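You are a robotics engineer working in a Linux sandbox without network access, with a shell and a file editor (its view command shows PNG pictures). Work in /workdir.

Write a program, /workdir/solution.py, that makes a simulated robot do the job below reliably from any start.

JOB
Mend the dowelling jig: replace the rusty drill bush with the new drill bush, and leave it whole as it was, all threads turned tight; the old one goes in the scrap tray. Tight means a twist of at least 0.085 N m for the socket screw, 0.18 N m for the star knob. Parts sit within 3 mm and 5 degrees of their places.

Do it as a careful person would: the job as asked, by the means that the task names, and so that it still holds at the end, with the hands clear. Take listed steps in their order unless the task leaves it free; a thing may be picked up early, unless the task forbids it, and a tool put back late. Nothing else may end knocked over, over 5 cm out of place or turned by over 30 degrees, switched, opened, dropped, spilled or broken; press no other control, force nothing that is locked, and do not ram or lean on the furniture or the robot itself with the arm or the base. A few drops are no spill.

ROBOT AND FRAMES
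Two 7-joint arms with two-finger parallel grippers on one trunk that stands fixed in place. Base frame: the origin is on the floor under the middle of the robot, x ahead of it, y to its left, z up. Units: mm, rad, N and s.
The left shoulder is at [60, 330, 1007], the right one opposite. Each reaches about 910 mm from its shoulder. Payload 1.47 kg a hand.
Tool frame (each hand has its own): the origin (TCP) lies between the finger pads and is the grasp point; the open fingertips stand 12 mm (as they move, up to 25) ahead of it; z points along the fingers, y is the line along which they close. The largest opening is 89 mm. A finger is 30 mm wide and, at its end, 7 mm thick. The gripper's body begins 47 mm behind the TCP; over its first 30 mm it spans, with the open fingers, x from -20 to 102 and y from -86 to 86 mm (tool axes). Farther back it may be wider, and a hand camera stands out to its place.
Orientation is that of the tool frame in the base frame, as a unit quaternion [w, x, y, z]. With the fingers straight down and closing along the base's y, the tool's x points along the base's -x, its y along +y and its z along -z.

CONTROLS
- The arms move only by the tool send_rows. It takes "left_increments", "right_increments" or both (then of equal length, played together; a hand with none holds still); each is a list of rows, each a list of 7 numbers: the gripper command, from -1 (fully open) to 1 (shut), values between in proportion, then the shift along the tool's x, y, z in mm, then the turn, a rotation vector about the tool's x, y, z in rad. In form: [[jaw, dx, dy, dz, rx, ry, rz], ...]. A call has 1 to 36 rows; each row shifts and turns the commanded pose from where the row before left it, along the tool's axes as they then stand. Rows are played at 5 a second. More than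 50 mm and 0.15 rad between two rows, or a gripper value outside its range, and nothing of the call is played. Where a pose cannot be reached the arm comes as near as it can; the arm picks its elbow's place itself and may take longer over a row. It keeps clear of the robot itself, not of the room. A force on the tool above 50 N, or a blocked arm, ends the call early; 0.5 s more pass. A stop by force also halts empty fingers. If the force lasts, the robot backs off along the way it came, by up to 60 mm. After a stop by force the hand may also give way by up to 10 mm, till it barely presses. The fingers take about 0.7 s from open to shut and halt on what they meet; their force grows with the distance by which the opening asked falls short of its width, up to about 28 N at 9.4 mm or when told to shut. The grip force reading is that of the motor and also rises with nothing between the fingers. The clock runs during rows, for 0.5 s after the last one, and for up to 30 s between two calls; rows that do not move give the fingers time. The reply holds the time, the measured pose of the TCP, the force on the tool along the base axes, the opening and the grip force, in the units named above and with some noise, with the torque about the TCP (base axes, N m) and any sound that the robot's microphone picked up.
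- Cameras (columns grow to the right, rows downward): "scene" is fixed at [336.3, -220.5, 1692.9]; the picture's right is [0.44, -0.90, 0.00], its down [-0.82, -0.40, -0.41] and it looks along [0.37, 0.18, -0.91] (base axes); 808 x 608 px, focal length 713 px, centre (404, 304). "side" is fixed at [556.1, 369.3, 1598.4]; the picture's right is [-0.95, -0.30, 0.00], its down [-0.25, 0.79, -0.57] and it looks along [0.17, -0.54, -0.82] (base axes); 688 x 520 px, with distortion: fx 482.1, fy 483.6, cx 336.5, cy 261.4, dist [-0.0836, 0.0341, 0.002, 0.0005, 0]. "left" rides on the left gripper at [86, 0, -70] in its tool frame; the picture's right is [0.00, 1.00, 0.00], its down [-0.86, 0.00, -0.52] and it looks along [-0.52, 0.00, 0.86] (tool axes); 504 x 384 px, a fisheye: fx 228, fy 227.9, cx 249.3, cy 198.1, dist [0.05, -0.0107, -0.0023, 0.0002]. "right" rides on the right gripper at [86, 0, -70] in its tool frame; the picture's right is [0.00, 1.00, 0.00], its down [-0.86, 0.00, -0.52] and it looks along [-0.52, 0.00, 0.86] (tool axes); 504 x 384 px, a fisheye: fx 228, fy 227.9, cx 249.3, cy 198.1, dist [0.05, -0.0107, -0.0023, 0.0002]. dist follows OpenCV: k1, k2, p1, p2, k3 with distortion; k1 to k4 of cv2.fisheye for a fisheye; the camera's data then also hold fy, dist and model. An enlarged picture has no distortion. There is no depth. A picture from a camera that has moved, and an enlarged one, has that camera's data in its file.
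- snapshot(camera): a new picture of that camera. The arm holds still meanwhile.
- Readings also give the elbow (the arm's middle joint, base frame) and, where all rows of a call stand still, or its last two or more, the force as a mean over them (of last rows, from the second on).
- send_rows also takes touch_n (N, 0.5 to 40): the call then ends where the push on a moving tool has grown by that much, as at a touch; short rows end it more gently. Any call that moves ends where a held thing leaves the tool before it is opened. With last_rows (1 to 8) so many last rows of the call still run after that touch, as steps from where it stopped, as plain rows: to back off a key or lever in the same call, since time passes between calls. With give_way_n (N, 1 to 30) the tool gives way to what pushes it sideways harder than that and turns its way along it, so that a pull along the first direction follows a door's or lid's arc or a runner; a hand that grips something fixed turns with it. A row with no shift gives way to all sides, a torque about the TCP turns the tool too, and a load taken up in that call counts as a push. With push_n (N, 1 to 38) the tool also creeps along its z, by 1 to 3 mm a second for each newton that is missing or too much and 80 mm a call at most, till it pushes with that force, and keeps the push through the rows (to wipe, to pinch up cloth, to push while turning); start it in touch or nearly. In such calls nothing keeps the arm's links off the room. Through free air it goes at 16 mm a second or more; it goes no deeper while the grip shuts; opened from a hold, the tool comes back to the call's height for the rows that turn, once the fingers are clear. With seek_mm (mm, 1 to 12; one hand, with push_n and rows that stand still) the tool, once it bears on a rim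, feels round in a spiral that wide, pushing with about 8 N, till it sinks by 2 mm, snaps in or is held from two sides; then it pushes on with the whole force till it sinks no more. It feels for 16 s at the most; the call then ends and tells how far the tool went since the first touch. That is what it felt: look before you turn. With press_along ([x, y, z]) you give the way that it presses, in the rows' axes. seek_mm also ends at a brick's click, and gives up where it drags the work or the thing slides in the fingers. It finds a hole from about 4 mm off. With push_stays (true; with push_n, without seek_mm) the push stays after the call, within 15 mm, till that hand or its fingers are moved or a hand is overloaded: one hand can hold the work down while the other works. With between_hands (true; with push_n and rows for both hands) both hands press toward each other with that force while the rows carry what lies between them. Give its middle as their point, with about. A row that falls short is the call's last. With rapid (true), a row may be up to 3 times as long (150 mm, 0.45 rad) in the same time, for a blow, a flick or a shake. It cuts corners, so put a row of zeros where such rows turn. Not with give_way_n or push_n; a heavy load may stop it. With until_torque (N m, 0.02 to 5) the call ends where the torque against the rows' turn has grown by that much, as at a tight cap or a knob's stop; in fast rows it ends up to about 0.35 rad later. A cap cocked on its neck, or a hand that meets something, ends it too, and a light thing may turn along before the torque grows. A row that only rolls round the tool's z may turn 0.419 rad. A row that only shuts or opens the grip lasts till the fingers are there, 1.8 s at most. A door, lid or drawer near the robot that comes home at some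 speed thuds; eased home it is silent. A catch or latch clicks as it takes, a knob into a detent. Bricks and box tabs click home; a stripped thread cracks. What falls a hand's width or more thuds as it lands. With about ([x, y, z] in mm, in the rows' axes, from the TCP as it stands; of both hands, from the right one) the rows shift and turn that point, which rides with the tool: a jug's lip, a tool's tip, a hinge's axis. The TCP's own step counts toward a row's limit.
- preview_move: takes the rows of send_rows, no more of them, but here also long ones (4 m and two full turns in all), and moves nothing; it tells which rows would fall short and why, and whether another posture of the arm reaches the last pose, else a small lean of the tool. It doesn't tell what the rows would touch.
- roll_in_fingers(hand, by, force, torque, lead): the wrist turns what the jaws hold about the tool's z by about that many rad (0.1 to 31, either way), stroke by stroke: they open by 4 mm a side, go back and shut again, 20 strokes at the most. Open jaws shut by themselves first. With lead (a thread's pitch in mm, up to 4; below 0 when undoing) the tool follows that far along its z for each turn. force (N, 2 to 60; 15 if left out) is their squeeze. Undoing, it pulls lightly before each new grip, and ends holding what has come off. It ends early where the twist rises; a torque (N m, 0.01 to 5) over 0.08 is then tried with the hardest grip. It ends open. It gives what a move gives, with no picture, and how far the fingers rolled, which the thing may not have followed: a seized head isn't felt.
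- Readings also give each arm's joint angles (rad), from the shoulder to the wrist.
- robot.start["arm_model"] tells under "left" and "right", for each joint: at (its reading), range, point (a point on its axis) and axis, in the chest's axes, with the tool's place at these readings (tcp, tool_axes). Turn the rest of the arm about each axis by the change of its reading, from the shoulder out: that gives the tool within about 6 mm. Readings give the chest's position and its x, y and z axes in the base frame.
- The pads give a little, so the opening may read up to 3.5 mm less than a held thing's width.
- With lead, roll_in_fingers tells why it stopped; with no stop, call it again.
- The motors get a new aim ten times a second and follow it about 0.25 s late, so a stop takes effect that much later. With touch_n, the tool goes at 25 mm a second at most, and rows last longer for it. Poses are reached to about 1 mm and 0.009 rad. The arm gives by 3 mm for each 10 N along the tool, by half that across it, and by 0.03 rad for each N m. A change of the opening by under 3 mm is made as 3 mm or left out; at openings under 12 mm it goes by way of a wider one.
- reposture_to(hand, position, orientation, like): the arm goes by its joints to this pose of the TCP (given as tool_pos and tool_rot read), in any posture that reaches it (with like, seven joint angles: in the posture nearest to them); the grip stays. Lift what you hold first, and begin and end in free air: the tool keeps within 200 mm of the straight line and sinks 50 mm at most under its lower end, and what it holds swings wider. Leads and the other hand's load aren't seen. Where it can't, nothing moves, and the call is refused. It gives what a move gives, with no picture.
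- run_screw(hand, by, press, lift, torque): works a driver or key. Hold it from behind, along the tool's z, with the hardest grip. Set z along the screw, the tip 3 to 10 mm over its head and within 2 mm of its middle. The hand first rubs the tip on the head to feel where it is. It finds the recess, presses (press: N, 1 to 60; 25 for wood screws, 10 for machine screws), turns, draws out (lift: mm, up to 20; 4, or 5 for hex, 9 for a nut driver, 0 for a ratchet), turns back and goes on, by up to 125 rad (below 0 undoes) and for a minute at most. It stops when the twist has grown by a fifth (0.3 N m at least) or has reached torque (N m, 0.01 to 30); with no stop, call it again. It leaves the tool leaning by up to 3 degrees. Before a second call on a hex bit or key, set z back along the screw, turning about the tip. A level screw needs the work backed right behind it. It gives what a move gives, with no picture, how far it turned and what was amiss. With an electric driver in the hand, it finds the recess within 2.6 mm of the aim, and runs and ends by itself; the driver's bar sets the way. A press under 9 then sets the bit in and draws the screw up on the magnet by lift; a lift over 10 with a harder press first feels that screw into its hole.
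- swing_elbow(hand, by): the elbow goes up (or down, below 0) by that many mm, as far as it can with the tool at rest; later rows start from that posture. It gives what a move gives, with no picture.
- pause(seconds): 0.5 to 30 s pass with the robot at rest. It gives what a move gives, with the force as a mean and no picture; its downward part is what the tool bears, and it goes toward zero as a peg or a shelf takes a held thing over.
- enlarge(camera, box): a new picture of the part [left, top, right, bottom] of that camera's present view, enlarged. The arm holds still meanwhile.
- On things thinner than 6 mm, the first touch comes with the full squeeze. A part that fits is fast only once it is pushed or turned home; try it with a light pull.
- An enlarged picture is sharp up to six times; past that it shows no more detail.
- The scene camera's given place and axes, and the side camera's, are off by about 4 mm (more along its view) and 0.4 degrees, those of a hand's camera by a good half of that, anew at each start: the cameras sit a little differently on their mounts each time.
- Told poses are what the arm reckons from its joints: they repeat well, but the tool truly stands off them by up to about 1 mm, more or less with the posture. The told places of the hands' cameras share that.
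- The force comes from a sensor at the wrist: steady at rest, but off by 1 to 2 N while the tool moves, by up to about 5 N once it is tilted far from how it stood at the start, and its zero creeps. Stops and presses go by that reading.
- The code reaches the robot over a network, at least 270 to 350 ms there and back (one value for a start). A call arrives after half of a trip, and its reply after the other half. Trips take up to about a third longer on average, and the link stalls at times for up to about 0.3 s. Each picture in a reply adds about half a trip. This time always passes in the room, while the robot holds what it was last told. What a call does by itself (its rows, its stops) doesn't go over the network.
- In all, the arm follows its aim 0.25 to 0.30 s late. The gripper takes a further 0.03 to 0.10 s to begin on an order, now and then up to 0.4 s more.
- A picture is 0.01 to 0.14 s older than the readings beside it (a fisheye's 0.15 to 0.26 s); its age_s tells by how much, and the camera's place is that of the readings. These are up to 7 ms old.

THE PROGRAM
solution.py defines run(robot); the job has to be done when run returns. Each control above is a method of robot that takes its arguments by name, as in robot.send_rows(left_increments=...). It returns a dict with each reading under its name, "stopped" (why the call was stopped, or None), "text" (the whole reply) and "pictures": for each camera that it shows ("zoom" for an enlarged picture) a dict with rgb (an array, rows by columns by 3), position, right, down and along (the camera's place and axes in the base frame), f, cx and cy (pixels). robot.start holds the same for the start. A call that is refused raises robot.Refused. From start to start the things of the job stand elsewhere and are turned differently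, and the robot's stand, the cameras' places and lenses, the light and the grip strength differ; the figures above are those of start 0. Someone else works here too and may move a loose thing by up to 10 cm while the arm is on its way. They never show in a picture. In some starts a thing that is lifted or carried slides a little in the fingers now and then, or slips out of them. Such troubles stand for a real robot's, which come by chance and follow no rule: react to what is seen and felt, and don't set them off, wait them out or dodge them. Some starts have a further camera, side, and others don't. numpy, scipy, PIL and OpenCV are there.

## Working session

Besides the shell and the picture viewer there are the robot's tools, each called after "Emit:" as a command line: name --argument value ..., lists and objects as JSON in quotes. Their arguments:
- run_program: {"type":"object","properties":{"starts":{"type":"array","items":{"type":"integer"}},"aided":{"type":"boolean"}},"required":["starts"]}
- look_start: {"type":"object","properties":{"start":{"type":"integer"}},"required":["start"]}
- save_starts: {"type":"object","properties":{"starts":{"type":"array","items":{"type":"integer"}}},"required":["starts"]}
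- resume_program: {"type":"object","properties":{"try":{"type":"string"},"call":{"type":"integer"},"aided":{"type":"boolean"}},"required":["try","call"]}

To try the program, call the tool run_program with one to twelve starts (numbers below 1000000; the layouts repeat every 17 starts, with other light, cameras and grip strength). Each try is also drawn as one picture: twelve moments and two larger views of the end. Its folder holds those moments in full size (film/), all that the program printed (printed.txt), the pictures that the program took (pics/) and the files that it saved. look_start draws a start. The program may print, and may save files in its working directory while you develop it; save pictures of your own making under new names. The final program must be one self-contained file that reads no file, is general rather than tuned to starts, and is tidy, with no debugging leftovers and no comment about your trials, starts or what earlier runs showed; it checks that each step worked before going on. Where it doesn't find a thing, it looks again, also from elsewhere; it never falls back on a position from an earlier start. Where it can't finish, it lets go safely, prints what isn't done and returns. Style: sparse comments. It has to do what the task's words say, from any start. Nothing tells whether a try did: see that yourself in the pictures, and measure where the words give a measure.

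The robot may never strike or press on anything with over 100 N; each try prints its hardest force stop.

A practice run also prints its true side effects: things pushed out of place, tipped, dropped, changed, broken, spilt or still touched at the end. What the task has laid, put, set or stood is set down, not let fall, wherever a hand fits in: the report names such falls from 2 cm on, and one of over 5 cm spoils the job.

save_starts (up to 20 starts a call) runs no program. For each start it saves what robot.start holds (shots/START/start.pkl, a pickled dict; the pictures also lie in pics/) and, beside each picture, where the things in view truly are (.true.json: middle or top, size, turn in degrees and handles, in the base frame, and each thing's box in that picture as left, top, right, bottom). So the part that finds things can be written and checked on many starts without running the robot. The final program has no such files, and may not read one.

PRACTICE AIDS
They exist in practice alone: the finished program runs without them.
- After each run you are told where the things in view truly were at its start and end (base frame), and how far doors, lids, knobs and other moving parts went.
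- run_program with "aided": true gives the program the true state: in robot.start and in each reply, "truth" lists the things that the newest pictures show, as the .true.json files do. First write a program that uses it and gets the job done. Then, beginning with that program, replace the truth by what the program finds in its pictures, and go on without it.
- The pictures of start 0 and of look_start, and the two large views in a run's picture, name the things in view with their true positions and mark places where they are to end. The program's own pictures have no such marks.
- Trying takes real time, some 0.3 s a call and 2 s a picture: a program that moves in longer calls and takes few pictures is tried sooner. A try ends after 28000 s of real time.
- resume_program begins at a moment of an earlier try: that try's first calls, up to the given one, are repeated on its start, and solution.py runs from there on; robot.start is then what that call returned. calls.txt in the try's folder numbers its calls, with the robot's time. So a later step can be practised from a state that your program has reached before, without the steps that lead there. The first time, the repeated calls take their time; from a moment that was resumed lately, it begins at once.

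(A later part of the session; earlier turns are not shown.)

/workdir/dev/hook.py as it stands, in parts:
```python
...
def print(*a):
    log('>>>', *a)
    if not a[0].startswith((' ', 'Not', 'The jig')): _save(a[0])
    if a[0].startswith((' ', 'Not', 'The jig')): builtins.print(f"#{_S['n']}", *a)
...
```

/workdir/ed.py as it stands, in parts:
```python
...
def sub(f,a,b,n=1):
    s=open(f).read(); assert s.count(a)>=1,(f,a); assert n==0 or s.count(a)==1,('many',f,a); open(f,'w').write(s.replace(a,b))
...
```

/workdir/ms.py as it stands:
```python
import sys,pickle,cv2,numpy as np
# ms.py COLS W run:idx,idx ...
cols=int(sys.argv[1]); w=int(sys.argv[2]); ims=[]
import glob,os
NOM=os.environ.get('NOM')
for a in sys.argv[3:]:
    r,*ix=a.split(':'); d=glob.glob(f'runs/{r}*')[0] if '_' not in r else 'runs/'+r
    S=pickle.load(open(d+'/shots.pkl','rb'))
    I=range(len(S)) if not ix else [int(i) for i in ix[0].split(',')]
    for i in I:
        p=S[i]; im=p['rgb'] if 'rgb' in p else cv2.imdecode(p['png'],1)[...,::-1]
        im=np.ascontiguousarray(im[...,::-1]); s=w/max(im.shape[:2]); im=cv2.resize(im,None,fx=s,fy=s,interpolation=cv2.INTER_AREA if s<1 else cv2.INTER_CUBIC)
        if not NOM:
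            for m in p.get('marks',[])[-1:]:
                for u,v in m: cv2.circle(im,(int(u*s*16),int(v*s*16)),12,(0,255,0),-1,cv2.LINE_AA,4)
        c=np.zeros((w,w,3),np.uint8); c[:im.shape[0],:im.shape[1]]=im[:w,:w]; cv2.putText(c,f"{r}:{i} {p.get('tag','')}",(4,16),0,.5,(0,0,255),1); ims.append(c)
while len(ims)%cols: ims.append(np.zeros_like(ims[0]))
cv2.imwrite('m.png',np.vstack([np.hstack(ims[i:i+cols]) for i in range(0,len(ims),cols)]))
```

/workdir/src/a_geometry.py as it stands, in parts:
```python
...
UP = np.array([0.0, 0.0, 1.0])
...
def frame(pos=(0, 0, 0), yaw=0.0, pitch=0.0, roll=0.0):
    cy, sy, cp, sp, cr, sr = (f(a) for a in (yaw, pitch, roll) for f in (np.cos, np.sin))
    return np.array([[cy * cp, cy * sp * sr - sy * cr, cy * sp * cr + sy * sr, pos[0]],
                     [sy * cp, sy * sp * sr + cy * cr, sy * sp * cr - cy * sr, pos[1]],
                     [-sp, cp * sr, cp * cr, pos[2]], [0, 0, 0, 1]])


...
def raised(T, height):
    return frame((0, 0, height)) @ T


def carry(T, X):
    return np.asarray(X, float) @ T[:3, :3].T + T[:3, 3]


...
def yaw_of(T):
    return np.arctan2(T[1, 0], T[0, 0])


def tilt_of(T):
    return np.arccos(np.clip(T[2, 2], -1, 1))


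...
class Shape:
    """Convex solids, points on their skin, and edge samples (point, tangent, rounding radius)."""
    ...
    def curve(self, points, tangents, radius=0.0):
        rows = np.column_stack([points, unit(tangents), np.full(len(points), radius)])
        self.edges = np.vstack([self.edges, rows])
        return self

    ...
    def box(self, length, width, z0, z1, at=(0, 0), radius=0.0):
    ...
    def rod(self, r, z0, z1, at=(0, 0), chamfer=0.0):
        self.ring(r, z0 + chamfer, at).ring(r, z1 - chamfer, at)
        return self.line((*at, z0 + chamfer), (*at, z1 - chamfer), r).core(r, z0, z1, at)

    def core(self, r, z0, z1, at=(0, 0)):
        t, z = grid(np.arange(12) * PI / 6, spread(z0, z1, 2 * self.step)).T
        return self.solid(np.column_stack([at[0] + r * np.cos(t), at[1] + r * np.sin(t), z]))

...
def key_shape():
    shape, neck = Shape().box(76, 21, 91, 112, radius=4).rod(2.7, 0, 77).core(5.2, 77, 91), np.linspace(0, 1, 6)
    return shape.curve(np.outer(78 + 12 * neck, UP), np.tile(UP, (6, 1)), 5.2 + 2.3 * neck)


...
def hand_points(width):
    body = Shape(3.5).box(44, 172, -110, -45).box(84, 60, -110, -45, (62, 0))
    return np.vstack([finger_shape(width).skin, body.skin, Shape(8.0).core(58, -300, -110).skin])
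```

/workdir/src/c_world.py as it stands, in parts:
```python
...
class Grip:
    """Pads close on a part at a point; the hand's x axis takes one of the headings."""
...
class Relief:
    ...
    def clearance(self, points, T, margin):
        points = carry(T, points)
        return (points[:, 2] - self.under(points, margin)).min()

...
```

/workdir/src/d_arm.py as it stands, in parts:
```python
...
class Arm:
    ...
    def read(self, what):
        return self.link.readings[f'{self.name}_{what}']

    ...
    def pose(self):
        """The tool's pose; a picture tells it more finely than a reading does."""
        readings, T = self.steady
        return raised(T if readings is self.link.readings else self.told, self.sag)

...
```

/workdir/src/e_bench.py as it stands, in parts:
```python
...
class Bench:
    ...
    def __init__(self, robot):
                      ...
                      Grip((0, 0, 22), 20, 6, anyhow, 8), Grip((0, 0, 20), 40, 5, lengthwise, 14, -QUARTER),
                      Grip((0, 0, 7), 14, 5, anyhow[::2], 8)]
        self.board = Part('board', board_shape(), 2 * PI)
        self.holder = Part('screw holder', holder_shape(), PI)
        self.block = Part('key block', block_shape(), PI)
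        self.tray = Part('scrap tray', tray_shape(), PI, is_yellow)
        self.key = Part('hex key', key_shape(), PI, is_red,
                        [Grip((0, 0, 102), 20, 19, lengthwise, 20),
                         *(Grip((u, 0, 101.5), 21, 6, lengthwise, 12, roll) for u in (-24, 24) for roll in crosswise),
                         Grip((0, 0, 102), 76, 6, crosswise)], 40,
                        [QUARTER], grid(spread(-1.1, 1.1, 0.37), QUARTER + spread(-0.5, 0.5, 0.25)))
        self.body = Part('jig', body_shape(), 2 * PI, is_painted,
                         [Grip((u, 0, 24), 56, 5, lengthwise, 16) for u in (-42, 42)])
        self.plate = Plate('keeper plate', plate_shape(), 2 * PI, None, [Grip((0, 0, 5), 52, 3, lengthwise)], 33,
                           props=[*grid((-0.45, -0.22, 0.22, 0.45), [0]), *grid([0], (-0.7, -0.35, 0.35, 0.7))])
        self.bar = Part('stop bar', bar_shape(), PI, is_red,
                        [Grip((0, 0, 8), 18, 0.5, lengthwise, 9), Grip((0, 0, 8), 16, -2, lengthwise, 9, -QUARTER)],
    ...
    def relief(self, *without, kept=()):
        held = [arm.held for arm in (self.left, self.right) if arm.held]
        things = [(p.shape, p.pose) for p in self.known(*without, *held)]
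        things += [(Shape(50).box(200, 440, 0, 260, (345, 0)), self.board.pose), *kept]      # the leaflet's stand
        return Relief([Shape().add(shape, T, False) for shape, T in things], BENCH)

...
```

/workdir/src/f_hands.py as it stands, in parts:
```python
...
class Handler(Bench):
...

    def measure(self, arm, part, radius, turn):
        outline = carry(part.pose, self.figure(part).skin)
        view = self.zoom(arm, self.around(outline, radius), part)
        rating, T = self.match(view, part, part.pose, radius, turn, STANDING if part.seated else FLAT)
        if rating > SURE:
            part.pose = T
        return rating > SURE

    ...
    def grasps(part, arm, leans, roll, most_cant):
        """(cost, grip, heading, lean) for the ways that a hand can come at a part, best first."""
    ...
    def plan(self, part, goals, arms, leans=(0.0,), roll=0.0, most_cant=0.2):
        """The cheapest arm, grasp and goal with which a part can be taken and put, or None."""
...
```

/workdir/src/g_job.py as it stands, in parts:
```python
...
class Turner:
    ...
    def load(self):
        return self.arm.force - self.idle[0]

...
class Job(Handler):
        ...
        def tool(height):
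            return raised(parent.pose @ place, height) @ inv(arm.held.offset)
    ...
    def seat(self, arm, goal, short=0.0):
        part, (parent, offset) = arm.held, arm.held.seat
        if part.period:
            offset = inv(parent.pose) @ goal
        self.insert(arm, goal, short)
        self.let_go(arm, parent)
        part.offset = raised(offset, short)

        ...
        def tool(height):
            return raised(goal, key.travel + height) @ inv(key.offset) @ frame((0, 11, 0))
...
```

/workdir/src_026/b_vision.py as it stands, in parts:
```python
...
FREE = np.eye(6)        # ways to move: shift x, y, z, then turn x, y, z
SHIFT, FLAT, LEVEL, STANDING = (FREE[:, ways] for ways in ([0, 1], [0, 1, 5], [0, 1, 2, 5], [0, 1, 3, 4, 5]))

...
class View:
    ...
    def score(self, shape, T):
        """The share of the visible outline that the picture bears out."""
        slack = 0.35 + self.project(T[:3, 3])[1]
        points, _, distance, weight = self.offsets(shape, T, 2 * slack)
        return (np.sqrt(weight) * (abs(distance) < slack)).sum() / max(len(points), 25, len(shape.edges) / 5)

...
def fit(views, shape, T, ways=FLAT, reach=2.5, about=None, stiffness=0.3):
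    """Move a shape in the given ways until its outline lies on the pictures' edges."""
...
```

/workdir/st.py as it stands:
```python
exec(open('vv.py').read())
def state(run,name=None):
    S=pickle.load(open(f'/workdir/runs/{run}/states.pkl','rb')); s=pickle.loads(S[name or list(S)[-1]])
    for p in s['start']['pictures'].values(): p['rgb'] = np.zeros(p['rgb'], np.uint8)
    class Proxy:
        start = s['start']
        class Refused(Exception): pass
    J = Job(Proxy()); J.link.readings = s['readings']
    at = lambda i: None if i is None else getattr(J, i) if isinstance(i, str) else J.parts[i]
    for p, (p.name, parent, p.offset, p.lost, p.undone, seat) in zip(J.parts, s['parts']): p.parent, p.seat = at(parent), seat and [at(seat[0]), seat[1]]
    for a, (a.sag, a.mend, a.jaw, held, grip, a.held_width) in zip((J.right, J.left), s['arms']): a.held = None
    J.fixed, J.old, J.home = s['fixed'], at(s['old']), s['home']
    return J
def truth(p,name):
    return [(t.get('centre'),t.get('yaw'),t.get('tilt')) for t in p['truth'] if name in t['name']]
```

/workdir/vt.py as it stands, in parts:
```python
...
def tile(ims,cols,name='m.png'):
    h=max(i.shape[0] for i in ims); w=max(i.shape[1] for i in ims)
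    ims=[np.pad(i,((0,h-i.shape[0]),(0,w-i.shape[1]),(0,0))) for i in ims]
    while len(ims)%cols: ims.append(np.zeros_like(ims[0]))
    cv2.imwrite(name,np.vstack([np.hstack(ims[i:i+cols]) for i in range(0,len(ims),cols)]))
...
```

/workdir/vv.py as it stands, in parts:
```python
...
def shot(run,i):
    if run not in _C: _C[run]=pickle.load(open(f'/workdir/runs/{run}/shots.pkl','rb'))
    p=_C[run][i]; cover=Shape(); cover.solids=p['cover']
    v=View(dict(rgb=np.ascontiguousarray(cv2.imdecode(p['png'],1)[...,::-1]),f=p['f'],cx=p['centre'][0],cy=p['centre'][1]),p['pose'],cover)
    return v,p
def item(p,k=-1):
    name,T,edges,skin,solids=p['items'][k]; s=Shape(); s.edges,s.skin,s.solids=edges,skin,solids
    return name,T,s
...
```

```bash
cd /workdir; cat vv.py; cat t19.py; cat dev/slip.py; cat /tmp/s1.py | head -5
```

```text
import pickle,glob,sys,time
src=''.join(open(f).read() for f in sorted(glob.glob('/workdir/src/[a-g]_*.py')))
exec(compile(src,'src','exec'))
np.set_printoptions(precision=2, suppress=True, linewidth=200)
_C={}
def shot(run,i):
    if run not in _C: _C[run]=pickle.load(open(f'/workdir/runs/{run}/shots.pkl','rb'))
    p=_C[run][i]; cover=Shape(); cover.solids=p['cover']
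    v=View(dict(rgb=np.ascontiguousarray(cv2.imdecode(p['png'],1)[...,::-1]),f=p['f'],cx=p['centre'][0],cy=p['centre'][1]),p['pose'],cover)
    return v,p
def item(p,k=-1):
    name,T,edges,skin,solids=p['items'][k]; s=Shape(); s.edges,s.skin,s.solids=edges,skin,solids
    return name,T,s
class R0:
    class Refused(Exception): pass
    def __init__(s,n): s.start=pickle.load(open(f'/workdir/shots/{n}/start.pkl','rb'))
def job(n,board):
    J=Job(R0(n)); J.board.pose=frame((*board,MAT))
    for part,at in J.fittings.items(): part.pose=J.board.pose@frame(at)
    J.body.pose=J.new.pose=J.board.pose; J.body.lost=J.new.lost=True
    return J
def show(items,cols=4,w=450):
    ims=[]
    for v,shape,T,txt in items:
        im=np.ascontiguousarray(v.rgb[...,::-1]); s=w/max(im.shape[:2]); im=cv2.resize(im,None,fx=s,fy=s,interpolation=cv2.INTER_AREA if s<1 else cv2.INTER_CUBIC)
        if shape is not None:
            slack=0.35+v.project(T[:3,3])[1]
            pts,_,d,wt=v.offsets(shape,T,2*slack)
            for (u,vv),dd,ww in zip(v.project(pts)[0],d,wt):
                g=np.sqrt(ww)*(abs(dd)<slack); cv2.circle(im,(int((u+.5)*s*16),int((vv+.5)*s*16)),18,(0,int(255*g),int(255*(1-g))),-1,cv2.LINE_AA,4)
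        c=np.zeros((w,w,3),np.uint8); c[:im.shape[0],:im.shape[1]]=im[:w,:w]; cv2.putText(c,txt,(4,16),0,.5,(0,0,255),1); ims.append(c)
    while len(ims)%cols: ims.append(np.zeros_like(ims[0]))
    cv2.imwrite('/workdir/m.png',np.vstack([np.hstack(ims[i:i+cols]) for i in range(0,len(ims),cols)]))
exec(open('st.py').read())
def desc(p,part):
    if p is None: return 'NONE'
    T=part.pose@p.grasp; G=p.goal@p.grasp
    return f'{p.arm.name} w{p.grip.width} pt{p.grip.point} slope {np.degrees(np.arccos(-T[2,2])):.0f} cant {np.degrees(np.arcsin(T[2,1])):.0f} roll {p.arm.roll(T):.1f} -> {G[:3,3].round(0)} slope {np.degrees(np.arccos(min(1,-G[2,2]))):.0f} roll {p.arm.roll(G):.1f} goal yaw {np.degrees(yaw_of(p.goal)):.0f} tilt {np.degrees(tilt_of(p.goal)):.0f}'
def sim(J,part,seat=True):
    class Done(Exception): pass
    def take(part,choose):
        t=time.time(); p=choose(); print('   take',desc(p,part),'%.0fs'%(time.time()-t))
        if p is None: raise Done
        return p
    def put(arm,goal): part.pose=goal
    J.take,J.put=take,put
    try:
        if part is J.key: J.bring(part,LEANS[LEANS<0.01])
        else: J.bring(part)
    except Done: pass
if __name__=='__main__':
    J=state('026_start11'); J.key.attach(None,pickle.load(open('/tmp/k11.pkl','rb'))); J.key.lost=False; print('key11'); sim(J,J.key)
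    J=state('026_start7'); J.plate.attach(None,pickle.load(open('/tmp/p7.pkl','rb'))); J.plate.lost=False; print('plate7'); sim(J,J.plate)
    J=state('026_start4'); rng=np.random.default_rng(0); room=J.relief(J.key)
    n=0
    while n<14:
        xy=J.board.pose[:2,3]+rng.uniform([-130,-280],[130,200]); T=J.key.resting(J.key.rests[0],xy,rng.uniform(-PI,PI),MAT)
        if room.clearance(J.key.shape.skin,raised(T,1),1)<0: continue
        n+=1; J.key.attach(None,T); print('key at',xy.round(),'tip dir %.0f'%np.degrees(np.arctan2(-T[1,2],-T[0,2]))); sim(J,J.key)
# practice only: lets held things fall at random moments, and shifts beliefs as if a thing had been moved
def TWEAK(J):
    rng = np.random.default_rng(int(abs(J.link.robot.start['right_tool_pos'][0] * 10 + J.link.robot.start['left_tool_pos'][1] * 1000)) + SALT)
    hold0, send0, st = Arm.hold, Arm.send, {'left': None, 'done': {}, 'moved': set()}
    def hold(self, part, grip):
        hold0(self, part, grip); st['left'] = None
        if part is not J.body and st['done'].get(part.name, 0) < MOST and rng.random() < CHANCE.get(part.name, CHANCE['*']):
            st['left'] = int(rng.integers(2, ROWS.get(part.name, 30)))
    def send(self, rows, **o):
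        if self.held and st['left'] is not None and 'push_n' not in o:
            if st['left'] < len(rows):
                k, st['left'] = st['left'], None; part = self.held
                if k and send0(self, rows[:k], **o): return 'touch'
                st['done'][part.name] = st['done'].get(part.name, 0) + 1
                builtins.print(f"#{_S['n']} INJECT slip {part.name} {carry(part.pose, part.shape.skin)[:, 2].min() - MAT:.0f} over mat"); log('>>>  INJECT slip', part.name)
                self.set_jaw(self.width + 9); self.link.call('send_rows', **{f'{self.name}_increments': np.array(self.rest_rows(2), float).tolist()})
                self.check_hold('left the tool')
            st['left'] -= len(rows)
        return send0(self, rows, **o)
    Arm.hold, Arm.send = hold, send
    approach0 = Handler.approach
    def approach(self, part, choose):
        root = self.root(part)
        if root.parent is None and not root.lost and root not in st['moved'] and rng.random() < MOVE and root is not J.body:
            spots = [T for _, T in self.free_places(root, root.rests[0], []) if 30 < apart(T, root.pose) < 100]
            if spots:
                T = spots[rng.integers(len(spots))]; d = (T - root.pose)[:3, 3] * [1, 1, 0]; st['moved'].add(root)
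                root.pose = frame(d) @ root.pose; builtins.print(f"#{_S['n']} INJECT moved {root.name} {d.round(0)}"); log('>>>  INJECT moved', root.name, d)
        return approach0(self, part, choose)
    Handler.approach = approach
    def search(part, s0=J.search):
        st['searches'] = st.get('searches', 0) + 1
        if st.get('failed', 0) > 1: raise Trouble('no more searching')
        try: s0(part)
        except Trouble: st['failed'] = st.get('failed', 0) + 1; raise
    J.search = search
SALT, MOST, MOVE = 2, 1, 0.10; CHANCE = {'*':0.3,'hex key':0.7,'keeper plate':0.4}; ROWS = {'hex key':60,'keeper plate':40}
# practice only: lets held things fall at random moments, and shifts beliefs as if a thing had been moved
def TWEAK(J):
    rng = np.random.default_rng(int(abs(J.link.robot.start['right_tool_pos'][0] * 10 + J.link.robot.start['left_tool_pos'][1] * 1000)) + SALT)
    hold0, send0, st = Arm.hold, Arm.send, {'left': None, 'done': {}, 'moved': set()}
```

```bash
cd /workdir; sed -n 715,760p runs/029_start29/log.txt | cut -c1-200; python3 ms.py 4 450 029_start23:83,84,88,89
```

```text
#395 1066s r roll<stroke<start_screws<work x12 {'until_torque': 0.05} p[658.7 -65.3 820.3] tilt0.2 r 2.79 w8.9 F[ 1.  -1.2 -0.7] Tz0.01 
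        twist -0.000 load [ 1.3 -1.  -0.2]
#396 1068s r release<start_screws<work<run x1  p[658.6 -65.3 820.2] tilt0.3 r 2.79 w14.9 F[-0.1 -0.3 -0.6] Tz0.02 
#397 1069s r move<withdraw<start_screws<work x2  p[659. -65. 836.] tilt0.3 r 2.79 w14.9 F[-0.2 -0.2 -0.8] Tz0.03 
>>> level the plate
     plan socket screw NONE 0.0s
>>>   there is no way to take the socket screw
#398 1070s r release<recover<make_safe<mend x1  p[659.2 -65.1 836.1] tilt0.3 r 2.79 w14.9 F[-0.2 -0.3 -0.6] Tz0.03 
#399 1072s r move<recover<make_safe<mend x5  p[658.5 -65.  877. ] tilt0.2 r 2.79 w14.9 F[-0.3 -0.1 -0.8] Tz0.03 
     confirm jig near c[645.2  -5.5 782.5] yaw -61.6 tilt 0.0 | err [-0.8  0.5  0.5] true yaw -62.0 tilt 0
#400 1077s r travel<go<confirm<find x22  p[645.3  -5.4 898.3] tilt0.2 r 0.01 w88.8 F[-0.2 -0.4 -0.6] Tz0.04 
#401 enlarge right [149, 55, 348, 255] _zoom<confirm<find<find
     adopt jig 0.82 c[644.9  -5.9 782.5] yaw -62.5 tilt 0.0 | err [-0.1  0.1  0.5] true yaw -62.0 tilt 0
     confirm[61] jig True views 1 seated False c[644.9  -5.9 782.5] yaw -62.5 tilt 0.0 | err [-0.1  0.1  0.5] true yaw -62.0 tilt 0 4.0s
     plan stop bar right w18 at [ 717. -151.  782.] slope 0 roll 1.35 -> [ 717. -151.  782.] slope 0 roll 1.35 0.0s
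#402 1085s r travel<go<approach<approach x13  p[ 717.8 -151.4  868. ] tilt0.2 r 1.34 w59.7 F[-0.3  0.1  0. ] Tz0.04 
#403 enlarge right [185, 104, 314, 233] _zoom<measure<see<approach
     match[62] stop bar 1.00 moved 0.1 c[ 716.9 -151.4  757. ] yaw -62.2 tilt 0.0 | err [-0.1 -0.4  0. ] true yaw -62.0 tilt 0
#404 1088s r move<approach<approach<take x4  p[ 717.4 -150.9  795.1] tilt0.2 r 1.35 w26.7 F[-0.2  0.  -0.1] Tz0.04 
#405 1089s r settle<approach<approach<take x1  p[ 716.2 -151.2  793.1] tilt0.3 r 1.35 w26.7 F[-0.4 -0.3 -0.5] Tz0.03 
     settled [ 0.68 -0.22  0.9 ] 
#406 1090s r feel<approach<approach<take x3 {'touch_n': 4.0} p[ 717.9 -152.7  781.3] tilt0.3 r 1.35 w26.7 F[-0.2 -0.1 -0.3] Tz0.04 
#407 1092s r shut<take<shift<make_room x1  p[ 717.8 -152.4  781.6] tilt0.3 r 1.35 w18.1 F[-0.2 -0.2 -0.4] Tz0.04 
#408 1094s r travel<go<put<shift x5 {'touch_n': 8} p[ 717.7 -152.   789.6] tilt0.3 r 1.35 w18.1 F[-0.1 -0.1 -0.6] Tz0.03 
#409 1096s r feel<put<shift<make_room x9 {'touch_n': 3} p[ 716.7 -152.1  781.8] tilt0.3 r 1.35 w18.1 F[ 0.2 -0.3 -0.3] Tz0.04 stopped in row 7 (right hand): the force on the tool changed by as much as
#410 1097s r release<let_go<put<shift x1  p[ 716.7 -152.1  781.8] tilt0.3 r 1.35 w26.7 F[-0.2 -0.3 -0.4] Tz0.03 
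#411 1099s r move<withdraw<let_go<put x2  p[ 716.1 -151.7  801.9] tilt0.3 r 1.35 w26.7 F[-0.7 -0.6 -1. ] Tz0.03 
     confirm jig near c[644.9  -5.9 782.5] yaw -62.5 tilt 0.0 | err [-0.1  0.1  0.5] true yaw -62.0 tilt 0
#412 1103s r travel<go<confirm<find x17  p[644.9  -6.7 899.5] tilt0.4 r -0.00 w88.8 F[ 0.5 -1.  -0.2] Tz0.02 
#413 enlarge right [148, 55, 347, 254] _zoom<confirm<find<find
     adopt jig 0.83 c[645.   -6.4 782.5] yaw -62.6 tilt 0.0 | err [-0.  -0.4  0.5] true yaw -62.0 tilt 0
     confirm[63] jig True views 1 seated False c[645.   -6.4 782.5] yaw -62.6 tilt 0.0 | err [-0.  -0.4  0.5] true yaw -62.0 tilt 0 5.2s
     plan socket screw NONE 0.0s
>>>   there is no way to take the socket screw
     confirm jig near c[645.   -6.4 782.5] yaw -62.6 tilt 0.0 | err [-0.  -0.4  0.5] true yaw -62.0 tilt 0
#414 1110s r travel<go<confirm<find x1  p[645.1  -6.3 899.1] tilt0.3 r -0.01 w88.8 F[-0.3 -0.2 -0.5] Tz0.02 
#415 enlarge right [150, 55, 349, 254] _zoom<confirm<find<find
     adopt jig 0.82 c[644.9  -5.8 782.5] yaw -62.5 tilt 0.0 | err [-0.1  0.2  0.5] true yaw -62.0 tilt 0
     confirm[64] jig True views 1 seated False c[644.9  -5.8 782.5] yaw -62.5 tilt 0.0 | err [-0.1  0.2  0.5] true yaw -62.0 tilt 0 3.2s
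     plan stop bar right w18 at [ 716. -151.  782.] slope 0 roll 1.35 -> [ 717. -151.  782.] slope 0 roll 1.35 0.0s
#416 1117s r travel<go<approach<approach x13  p[ 715.1 -152.4  868.2] tilt0.4 r 1.35 w59.7 F[-0.2 -0.1 -0.3] Tz0.03 
#417 enlarge right [181, 104, 310, 233] _zoom<measure<see<approach
     match[65] stop bar 1.00 moved 0.2 c[ 715.9 -150.9  757. ] yaw -62.3 tilt 0.0 | err [-0.1  0.1  0. ] true yaw -62.0 tilt 0
#418 1120s r move<approach<approach<take x4  p[ 715.8 -150.8  794. ] tilt0.5 r 1.36 w26.7 F[-0.4 -0.3  0.3] Tz0.03 
     settled [ 0.07 -0.15  0.  ] 
#419 1121s r feel<approach<approach<take x4 {'touch_n': 4.0} p[ 716.2 -150.7  781.3] tilt0.2 r 1.35 w26.7 F[-0.2 -0.4 -0.5] Tz0.02 
```

View /workdir/m.png

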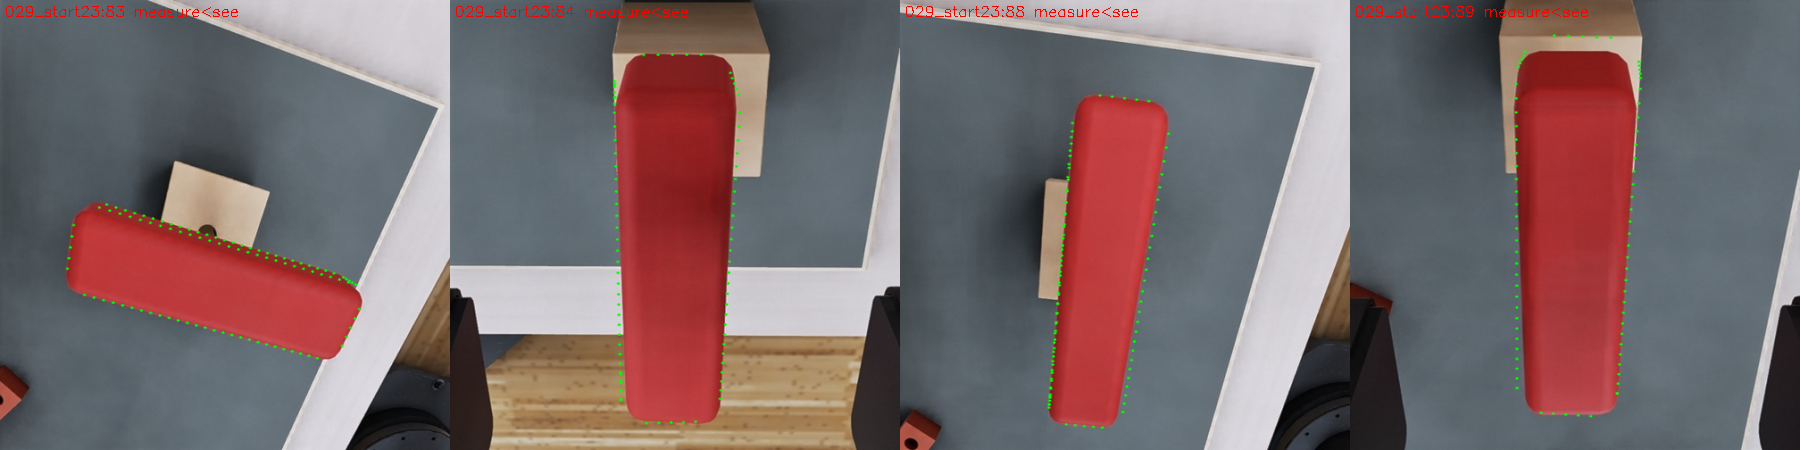

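```bash
cd /workdir; grep -n -A4 "^def key_shape" src_026/a_geometry.py src_024/a_geometry.py; grep -h "match.*hex key" runs/029*/log.txt | cut -c1-150; python3 - <<'E'
import pickle,glob
for f in sorted(glob.glob('/workdir/runs/029*/shots.pkl')):
    S=pickle.load(open(f,'rb'))
    print(f,[(i,s['tag'][:9]) for i,s in enumerate(S) if any(it[0]=='hex key' for it in s['items']) and not s['tag'].startswith('fit_tip')])
E
python3 -c "
import json,glob
f=sorted(glob.glob('/workdir/shots/0/pics/*scene*.true.json'))[0]
for t in json.load(open(f)):
    if 'key' in str(t): print(t)
" 2>&1 | head
```

```text
src_026/a_geometry.py:220:def key_shape():
src_026/a_geometry.py-221-    return Shape().box(76, 20, 92, 112, radius=4).rod(2.7, 0, 92)
src_026/a_geometry.py-222-
src_026/a_geometry.py-223-
src_026/a_geometry.py-224-def key_tip_shape():
--
src_024/a_geometry.py:218:def key_shape():
src_024/a_geometry.py-219-    return Shape().box(76, 20, 92, 112, radius=4).rod(2.7, 0, 92)
src_024/a_geometry.py-220-
src_024/a_geometry.py-221-
src_024/a_geometry.py-222-def key_tip_shape():
     match[61] hex key 0.63 moved 2.2 c[ 634.3 -348.4  810. ] yaw 89.0 tilt 0.5 | err [ 0.3  0.6 -0. ] true yaw -90.0 tilt 2
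     match[68] hex key 0.89 moved 0.6 c[ 659.3 -274.7  759.5] yaw -157.2 tilt 90.0 | err [ 0.3 -0.7  0.5] true yaw 23.0 tilt 90
     match[69] hex key 0.92 moved 0.3 c[ 781.3 -234.9  759.5] yaw -112.4 tilt 90.0 | err [0.3 0.1 0.5] true yaw 68.0 tilt 90
     match[70] hex key 0.87 moved 0.3 c[ 781.1 -235.2  759.5] yaw -112.4 tilt 90.0 | err [ 0.1 -0.2  0.5] true yaw 68.0 tilt 90
     match[71] hex key 0.89 moved 0.3 c[ 781.2 -235.   759.5] yaw -112.3 tilt 90.0 | err [ 0.2 -0.   0.5] true yaw 68.0 tilt 90
     match[72] hex key 0.83 moved 0.3 c[ 781.3 -235.2  759.5] yaw -112.4 tilt 90.0 | err [ 0.3 -0.2  0.5] true yaw 68.0 tilt 90
     match[59] hex key 0.59 moved 2.6 c[ 633.6 -398.2  810. ] yaw 91.1 tilt 0.9 | err [-0.4  0.8 -0. ] true yaw -90.0 tilt 2
     match[60] hex key 0.70 moved 1.6 c[ 634.2 -398.1  810. ] yaw 89.8 tilt 2.1 | err [ 0.2  0.9 -0. ] true yaw -90.0 tilt 2
     match[72] hex key 0.72 moved 4.5 c[ 639.8 -400.6  810. ] yaw 90.1 tilt 0.5 | err [ 2.8 -0.6 -0. ] true yaw -90.0 tilt 2
     match[71] hex key 0.70 moved 1.7 c[ 633.5 -447.6  810. ] yaw 89.8 tilt 1.5 | err [-0.5  1.4 -0. ] true yaw -90.0 tilt 2
     match[78] hex key 0.90 moved 0.6 c[ 736.6 -186.9  759.5] yaw 31.4 tilt 90.0 | err [-0.4  0.1  0.5] true yaw 31.0 tilt 90
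     match[79] hex key 0.84 moved 1.2 c[ 772.8 -198.   759.5] yaw -103.1 tilt 90.0 | err [-0.2  1.   0.5] true yaw -103.0 tilt 90
     match[83] hex key 0.72 moved 7.1 c[ 634.9 -443.8  810. ] yaw -179.8 tilt 1.4 | err [-0.1  4.2 -0. ] true yaw -180.0 tilt 3
     match[84] hex key 0.75 moved 4.6 c[ 633.3 -442.   809.9] yaw 179.5 tilt 3.5 | err [-1.7  6.  -0.1] true yaw -180.0 tilt 3
     match[88] hex key 0.83 moved 5.7 c[ 634.4 -446.3  809.9] yaw 90.2 tilt 3.1 | err [-0.6  2.7 -0.1] true yaw 90.0 tilt 0
     match[89] hex key 0.81 moved 8.9 c[ 631.7 -444.1  809.4] yaw 88.5 tilt 8.6 | err [-3.3  4.9 -0.6] true yaw 90.0 tilt 0
     match[101] hex key 0.85 moved 5.8 c[ 623.5 -442.6  809.9] yaw 90.0 tilt 3.1 | err [-1.5  2.4 -0.1] true yaw 89.0 tilt 0
     match[67] hex key 0.64 moved 2.7 c[ 633.8 -347.7  810. ] yaw 88.8 tilt 1.2 | err [-0.2  1.3 -0. ] true yaw -90.0 tilt 2
     match[74] hex key 0.87 moved 0.9 c[720.5  76.  759.5] yaw -116.0 tilt 90.0 | err [-0.5 -0.   0.5] true yaw -116.0 tilt 90
     match[75] hex key 0.80 moved 0.7 c[ 669.3 -249.7  759.5] yaw -130.7 tilt 90.0 | err [-0.7  0.3  0.5] true yaw -130.0 tilt 90
     match[79] hex key 0.97 moved 7.8 c[ 633.8 -346.8  809.8] yaw -165.1 tilt 4.6 | err [-1.2  3.2 -0.2] true yaw -165.0 tilt 0
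     match[80] hex key 0.69 moved 3.1 c[ 632.4 -346.5  809.8] yaw -164.0 tilt 5.0 | err [-2.6  3.5 -0.2] true yaw -165.0 tilt 0
     match[84] hex key 0.73 moved 5.9 c[ 633.5 -346.8  809.9] yaw 89.6 tilt 3.4 | err [-0.5  3.2 -0.1] true yaw 90.0 tilt 0
     match[85] hex key 0.69 moved 4.1 c[ 632.6 -346.5  809.6] yaw 87.8 tilt 6.7 | err [-1.4  3.5 -0.4] true yaw 90.0 tilt 0
     match[97] hex key 0.75 moved 3.2 c[ 628.8 -344.1  810. ] yaw 88.9 tilt 0.5 | err [-0.2  1.9 -0. ] true yaw 89.0 tilt 2
     match[65] hex key 0.62 moved 1.2 c[ 633.7 -298.6  810. ] yaw 89.6 tilt 2.1 | err [-0.3  0.4 -0. ] true yaw -90.0 tilt 2
     match[68] hex key 0.63 moved 0.8 c[ 643.  -299.6  810.6] yaw 90.7 tilt 7.5 | err [ 7.  -0.6  0.6] true yaw -90.0 tilt 2
     match[73] hex key 0.96 moved 6.9 c[ 630.6 -301.5  810. ] yaw 89.9 tilt 1.8 | err [-3.4 -0.5 -0. ] true yaw -90.0 tilt 3
     match[74] hex key 0.59 moved 1.3 c[ 630.2 -300.6  810. ] yaw 89.9 tilt 2.0 | err [-3.8  0.4 -0. ] true yaw -90.0 tilt 3
     match[75] hex key 0.64 moved 2.6 c[ 631.6 -300.9  810. ] yaw 88.8 tilt 1.6 | err [-2.4  0.1 -0. ] true yaw -90.0 tilt 3
     match[87] hex key 0.84 moved 3.7 c[ 634.5 -301.   810. ] yaw 89.8 tilt 2.1 | err [-0.5 -2.  -0. ] true yaw -90.0 tilt 0
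     match[65] hex key 0.59 moved 1.8 c[ 633.8 -349.6  810. ] yaw 91.0 tilt 1.2 | err [-0.2 -0.6 -0. ] true yaw -90.0 tilt 2
     match[66] hex key 0.70 moved 0.7 c[ 634.  -349.4  810. ] yaw 89.7 tilt 1.8 | err [ 0.  -0.4 -0. ] true yaw -90.0 tilt 2
     match[75] hex key 0.74 moved 1.4 c[492.9 -53.2 738.5] yaw 77.9 tilt 71.9 | err [-0.1 -0.2  1.5] true yaw 78.0 tilt 67
     match[79] hex key 0.81 moved 9.7 c[ 633.3 -355.7  809.9] yaw -30.5 tilt 4.1 | err [-0.7 -4.7 -0.1] true yaw -31.0 tilt 2
     match[80] hex key 0.64 moved 4.1 c[ 631.3 -356.1  809.8] yaw -29.7 tilt 4.7 | err [-2.7 -5.1 -0.2] true yaw -31.0 tilt 2
     match[84] hex key 0.80 moved 2.6 c[ 633.6 -351.6  810. ] yaw 89.5 tilt 1.5 | err [ 0.6 -0.6 -0. ] true yaw 90.0 tilt 0
     match[85] hex key 0.71 moved 3.3 c[ 635.4 -350.8  810. ] yaw 90.2 tilt 2.2 | err [ 2.4  0.2 -0. ] true yaw 90.0 tilt 0
     match[97] hex key 0.72 moved 1.2 c[ 632.6 -349.1  810. ] yaw 90.4 tilt 1.6 | err [-0.4 -0.1 -0. ] true yaw 90.0 tilt 2
/workdir/runs/029_start17/shots.pkl []
/workdir/runs/029_start20/shots.pkl [(61, 'measure<s'), (66, 'search<se'), (67, 'confirm<s'), (68, 'measure<s'), (69, 'measure<s'), (70, 'measure<s'), (71, 'measure<s'), (72, 'measure<s')]
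/workdir/runs/029_start21/shots.pkl [(59, 'measure<s'), (60, 'measure<s'), (72, 'measure<s')]
/workdir/runs/029_start23/shots.pkl [(71, 'measure<s'), (76, 'search<se'), (77, 'confirm<s'), (78, 'measure<s'), (79, 'measure<s'), (83, 'measure<s'), (84, 'measure<s'), (88, 'measure<s'), (89, 'measure<s'), (101, 'measure<s')]
/workdir/runs/029_start24/shots.pkl [(67, 'measure<s'), (72, 'search<se'), (73, 'confirm<s'), (74, 'measure<s'), (75, 'measure<s'), (79, 'measure<s'), (80, 'measure<s'), (84, 'measure<s'), (85, 'measure<s'), (97, 'measure<s')]
/workdir/runs/029_start28/shots.pkl [(65, 'measure<s'), (67, 'confirm<f'), (68, 'measure<s'), (73, 'measure<s'), (74, 'measure<s'), (75, 'measure<s'), (87, 'measure<s')]
/workdir/runs/029_start29/shots.pkl []
/workdir/runs/029_start31/shots.pkl [(65, 'measure<s'), (66, 'measure<s'), (71, 'search<se'), (74, 'confirm<s'), (75, 'measure<s'), (79, 'measure<s'), (80, 'measure<s'), (84, 'measure<s'), (85, 'measure<s'), (97, 'measure<s')]
```

```bash
cd /workdir; cat > t20.py <<'E'
exec(open('vv.py').read())
UPR=[('029_start20',61),('029_start21',59),('029_start21',72),('029_start23',71),('029_start23',83),('029_start23',84),('029_start24',67),('029_start24',79),('029_start28',65),('029_start28',73),('029_start31',65),('029_start31',84)]
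LY=[('029_start20',67),('029_start20',68),('029_start20',69),('029_start23',77),('029_start23',78),('029_start23',79),('029_start24',73),('029_start24',74),('029_start24',75),('029_start31',75)]
D={k:(shot(*k)[0],item(shot(*k)[1])[1]) for k in UPR+LY}
def mk(L,W,z0,z1,r):
    shape, neck = Shape().box(L, W, z0, z1, radius=r).rod(2.7, 0, 77).core(5.2, 77, z0), np.linspace(0, 1, 6)
    return shape.curve(np.outer(78 + (z0-79) * neck, UP), np.tile(UP, (6, 1)), 5.2 + 2.3 * neck)
def ev(par):
    s=mk(*par); out=[]
    for k,(v,T) in D.items():
        if k in UPR:
            T=frame(carry(T,(0,0,102))-(0,0,102),yaw_of(T)); T=fit([v],s,T,FLAT,3); T=fit([v],s,T,STANDING,1.5,(0,0,102),1.0)
        else:
            if k[0]!='029_start31': T=raised(T,759-carry(T,(0,0,102))[2])
            T=fit([v],s,T,FLAT,2)
        out.append(v.score(s,T))
    out=np.array(out); return out[:len(UPR)],out[len(UPR):]
if __name__=='__main__':
  for par in [(76,21,91,112,4),(76,20,92,112,4),(76,20,91,112,4),(76,20,90,112,4),(76,20,90,112,3),(76,20,91,112,3),(76,20,92,112,3),(76,20.4,90.5,112,4),(76,20,90,112,5),(76,20,89,112,4)]:
    a,b=ev(par); print(par,'up %.2f min %.2f | lying %.2f min %.2f'%(a.mean(),a.min(),b.mean(),b.min()),b)
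E
python3 t20.py
```

```text
(76, 21, 91, 112, 4) up 0.71 min 0.59 | lying 0.86 min 0.75 [0.86 0.89 0.91 0.91 0.85 0.85 0.87 0.87 0.81 0.75]
(76, 20, 92, 112, 4) up 0.98 min 0.88 | lying 0.74 min 0.65 [0.7  0.71 0.83 0.78 0.77 0.8  0.65 0.79 0.75 0.66]
(76, 20, 91, 112, 4) up 0.98 min 0.87 | lying 0.84 min 0.71 [0.86 0.75 0.91 0.89 0.86 0.85 0.86 0.86 0.83 0.71]
(76, 20, 90, 112, 4) up 0.98 min 0.86 | lying 0.88 min 0.68 [0.89 0.9  0.94 0.9  0.97 0.92 0.84 0.93 0.86 0.68]
(76, 20, 90, 112, 3) up 0.98 min 0.86 | lying 0.89 min 0.78 [0.89 0.89 0.94 0.92 0.98 0.91 0.84 0.96 0.85 0.78]
(76, 20, 91, 112, 3) up 0.98 min 0.86 | lying 0.86 min 0.77 [0.88 0.9  0.93 0.9  0.85 0.79 0.88 0.86 0.81 0.77]
(76, 20, 92, 112, 3) up 0.98 min 0.87 | lying 0.77 min 0.70 [0.7  0.77 0.83 0.79 0.76 0.79 0.77 0.81 0.79 0.72]
(76, 20.4, 90.5, 112, 4) up 0.97 min 0.78 | lying 0.87 min 0.75 [0.9  0.9  0.94 0.9  0.97 0.84 0.84 0.78 0.87 0.75]
(76, 20, 90, 112, 5) up 0.98 min 0.83 | lying 0.88 min 0.68 [0.89 0.84 0.94 0.91 0.98 0.91 0.79 0.96 0.86 0.68]
(76, 20, 89, 112, 4) up 0.98 min 0.86 | lying 0.86 min 0.73 [0.87 0.76 0.91 0.93 0.93 0.9  0.82 0.93 0.83 0.73]
```

```bash
cd /workdir; cat ed.py; cat > t21.py <<'E'
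exec(open('t20.py').read().split("if __name__")[0])
s=mk(76,20,90,112,3)
UP2=UPR+[('029_start23',88),('029_start23',89),('029_start23',101),('029_start24',80),('029_start24',84),('029_start24',85),('029_start24',97),('029_start28',68),('029_start28',74),('029_start28',87),('029_start31',79),('029_start31',80),('029_start31',85)]
for k in UP2:
    v,p=shot(*k); T=item(p)[1]
    t=[t for t in p['truth'] if 'hex key' in t['name']][0]
    T=frame(carry(T,(0,0,102))-(0,0,102),yaw_of(T)); F=fit([v],s,T,FLAT,3); G=fit([v],s,F,STANDING,1.5)
    print(k,'flat %.2f standing %.2f tilt %.1f true %s'%(v.score(s,F),v.score(s,G),np.degrees(tilt_of(G)),t['tilt']),carry(F,(0,0,102)).round(1),carry(G,(0,0,102)).round(1),t['centre'])
E
python3 t21.py
```

```text
A,B,C,D,E,F,G=['src/'+x for x in('a_geometry.py','b_vision.py','c_world.py','d_arm.py','e_bench.py','f_hands.py','g_job.py')]
def sub(f,a,b,n=1):
    s=open(f).read(); assert s.count(a)>=1,(f,a); assert n==0 or s.count(a)==1,('many',f,a); open(f,'w').write(s.replace(a,b))
def cut(f,a,b,new):
    s=open(f).read(); i=s.index(a); j=s.index(b,i) if b else len(s); open(f,'w').write(s[:i]+new+s[j:])
('029_start20', 61) flat 0.97 standing 0.99 tilt 1.5 true 2 [ 633.7 -347.3  856. ] [ 633.9 -347.3  856. ] [634.0, -349.0, 810.0]
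('029_start21', 59) flat 0.94 standing 1.00 tilt 2.6 true 2 [ 632.9 -397.1  856. ] [ 633.  -397.3  855.9] [634.0, -399.0, 810.0]
('029_start21', 72) flat 1.00 standing 1.00 tilt 2.0 true 2 [ 639.4 -400.3  856. ] [ 639.5 -400.3  855.9] [637.0, -400.0, 810.0]
('029_start23', 71) flat 0.94 standing 1.00 tilt 2.6 true 2 [ 632.9 -446.4  856. ] [ 633.  -446.6  855.9] [634.0, -449.0, 810.0]
('029_start23', 83) flat 0.94 standing 0.94 tilt 2.4 true 3 [ 634.7 -444.8  856. ] [ 634.5 -444.8  855.9] [635.0, -448.0, 810.0]
('029_start23', 84) flat 0.96 standing 1.00 tilt 3.0 true 3 [ 633.5 -445.3  855.8] [ 633.4 -445.5  855.7] [635.0, -448.0, 810.0]
('029_start24', 67) flat 0.95 standing 1.00 tilt 2.6 true 2 [ 633.1 -346.4  856. ] [ 633.2 -346.6  855.9] [634.0, -349.0, 810.0]
('029_start24', 79) flat 0.90 standing 0.87 tilt 2.5 true 0 [ 634.3 -350.3  855.7] [ 634.1 -350.4  855.6] [635.0, -350.0, 810.0]
('029_start28', 65) flat 1.00 standing 1.00 tilt 1.4 true 2 [ 632.8 -298.1  855.9] [ 632.9 -298.2  855.9] [634.0, -299.0, 810.0]
('029_start28', 73) flat 0.98 standing 0.98 tilt 3.3 true 3 [ 631.9 -302.4  855.9] [ 631.6 -302.4  855.8] [634.0, -301.0, 810.0]
('029_start31', 65) flat 0.93 standing 0.94 tilt 1.9 true 2 [ 633.3 -347.9  856. ] [ 633.3 -348.   855.9] [634.0, -349.0, 810.0]
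('029_start31', 84) flat 1.00 standing 1.00 tilt 2.5 true 0 [ 632.8 -351.   856. ] [ 632.8 -351.   855.9] [633.0, -351.0, 810.0]
('029_start23', 88) flat 1.00 standing 1.00 tilt 0.8 true 0 [ 635.5 -448.6  855.9] [ 635.4 -448.5  855.8] [635.0, -449.0, 810.0]
('029_start23', 89) flat 0.86 standing 0.86 tilt 1.2 true 0 [ 635.2 -449.9  854.9] [ 635.1 -449.8  854.8] [635.0, -449.0, 810.0]
('029_start23', 101) flat 1.00 standing 1.00 tilt 1.0 true 0 [ 624.8 -444.8  855.9] [ 624.8 -444.8  855.8] [625.0, -445.0, 810.0]
('029_start24', 80) flat 1.00 standing 1.00 tilt 1.7 true 0 [ 633.9 -350.4  855.6] [ 633.7 -350.3  855.6] [635.0, -350.0, 810.0]
('029_start24', 84) flat 1.00 standing 1.00 tilt 1.3 true 0 [ 634.3 -349.4  855.8] [ 634.3 -349.4  855.8] [634.0, -350.0, 810.0]
('029_start24', 85) flat 0.80 standing 0.79 tilt 0.2 true 0 [ 634.5 -351.3  855.3] [ 634.5 -351.3  855.3] [634.0, -350.0, 810.0]
('029_start24', 97) flat 1.00 standing 1.00 tilt 2.6 true 2 [ 629.6 -344.2  856. ] [ 629.7 -344.2  855.9] [629.0, -346.0, 810.0]
('029_start28', 68) flat 1.00 standing 1.00 tilt 0.3 true 2 [ 636.3 -298.4  856.2] [ 636.3 -298.5  856.2] [636.0, -299.0, 810.0]
('029_start28', 74) flat 0.93 standing 0.94 tilt 3.2 true 3 [ 630.8 -302.6  855.9] [ 631.1 -302.5  855.8] [634.0, -301.0, 810.0]
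('029_start28', 87) flat 1.00 standing 1.00 tilt 1.1 true 0 [ 635.1 -299.4  855.9] [ 635.1 -299.4  855.9] [635.0, -299.0, 810.0]
('029_start31', 79) flat 1.00 standing 1.00 tilt 2.7 true 2 [ 633.5 -352.7  855.7] [ 633.3 -352.6  855.6] [634.0, -351.0, 810.0]
('029_start31', 80) flat 0.94 standing 1.00 tilt 1.7 true 2 [ 633.1 -352.1  855.7] [ 633.2 -352.2  855.6] [634.0, -351.0, 810.0]
('029_start31', 85) flat 0.96 standing 1.00 tilt 1.9 true 0 [ 632.9 -350.4  855.9] [ 632.9 -350.5  855.9] [633.0, -351.0, 810.0]
```

```bash
cd /workdir; cat > /tmp/e1.py <<'E'
exec(open('ed.py').read())
sub(A,"Shape().box(76, 21, 91, 112, radius=4).rod(2.7, 0, 77).core(5.2, 77, 91)","Shape().box(76, 20, 90, 112, radius=3).rod(2.7, 0, 77).core(5.2, 77, 90)")
sub(A,"78 + 12 * neck","78 + 11 * neck")
sub(E,"Grip((u, 0, 101.5), 21, 6,","Grip((u, 0, 101), 22, 6,")
sub(F,"radius, turn, STANDING if part.seated else FLAT)","radius, turn)")
sub(B,"SHIFT, FLAT, LEVEL, STANDING = (FREE[:, ways] for ways in ([0, 1], [0, 1, 5], [0, 1, 2, 5], [0, 1, 3, 4, 5]))","SHIFT, FLAT, LEVEL = (FREE[:, ways] for ways in ([0, 1], [0, 1, 5], [0, 1, 2, 5]))")
E
python3 /tmp/e1.py; grep -n STANDING src/*; cat > t22.py <<'E'
exec(open('st.py').read())
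J=state('029_start29','level the plate')
print(J.plate.offset, [s.offset for s in J.screws])
s=J.screws[1]
print(J.plan(s,[(0,s.pose)],[J.right]))
rel=J.relief(s)
for cost,grip,h,lean in J.grasps(s,J.right,(0.0,),0,0.2)[:4]:
    T=s.pose@grip.tool(h,lean); print(cost,grip.point,h,[round(rel.clearance(hand_points(w),T,1),2) for w in (grip.opening,grip.width)])
J.plate.offset=J.plate.seat[1]
print(J.plan(s,[(0,s.pose)],[J.right]))
rel=J.relief(s)
for cost,grip,h,lean in J.grasps(s,J.right,(0.0,),0,0.2)[:4]:
    T=s.pose@grip.tool(h,lean); print(cost,grip.point,h,[round(rel.clearance(hand_points(w),T,1),2) for w in (grip.opening,grip.width)])
E
python3 t22.py
```

```text
[[ 1.   -0.    0.01  0.2 ]
 [ 0.    1.    0.04  0.31]
 [-0.01 -0.04  1.   33.25]
 [ 0.    0.    0.    1.  ]] [array([[  1.  ,   0.  ,  -0.  , -56.63],
       [  0.  ,   1.  ,  -0.  , -10.99],
       [ -0.  ,   0.  ,   1.  ,  -9.28],
       [  0.  ,   0.  ,   0.  ,   1.  ]]), array([[  1.  ,  -0.  ,  -0.  ,  56.64],
       [  0.  ,   1.  ,   0.  , -11.07],
       [  0.  ,  -0.  ,   1.  ,  -9.26],
       [  0.  ,   0.  ,   0.  ,   1.  ]])]
None
2.734605817597847 [ 6.5  0.  23. ] 0.0 [np.float64(0.32), np.float64(0.56)]
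2.911580538171206 [ 6.5  0.  23. ] 3.141592653589793 [np.float64(0.32), np.float64(0.56)]
3.518508409197127 [ 0.  0. 23.] 1.4835298641951802 [np.float64(0.35), np.float64(0.49)]
3.5990401753861994 [ 0.  0. 23.] 1.3962634015954636 [np.float64(-3.51), np.float64(0.49)]
<__main__.Plan object at 0x7fbca470cad0>
1.485739099296466 [ 6.5  0.  23. ] 0.0 [np.float64(2.2), np.float64(2.34)]
1.6558549848048065 [ 6.5  0.  23. ] 3.141592653589793 [np.float64(2.2), np.float64(2.34)]
3.0120239951166665 [ 0.  0. 23.] 1.4835298641951802 [np.float64(2.2), np.float64(2.34)]
3.07524389799453 [ 0.  0. 23.] 1.5707963267948966 [np.float64(-3.0), np.float64(2.34)]
```

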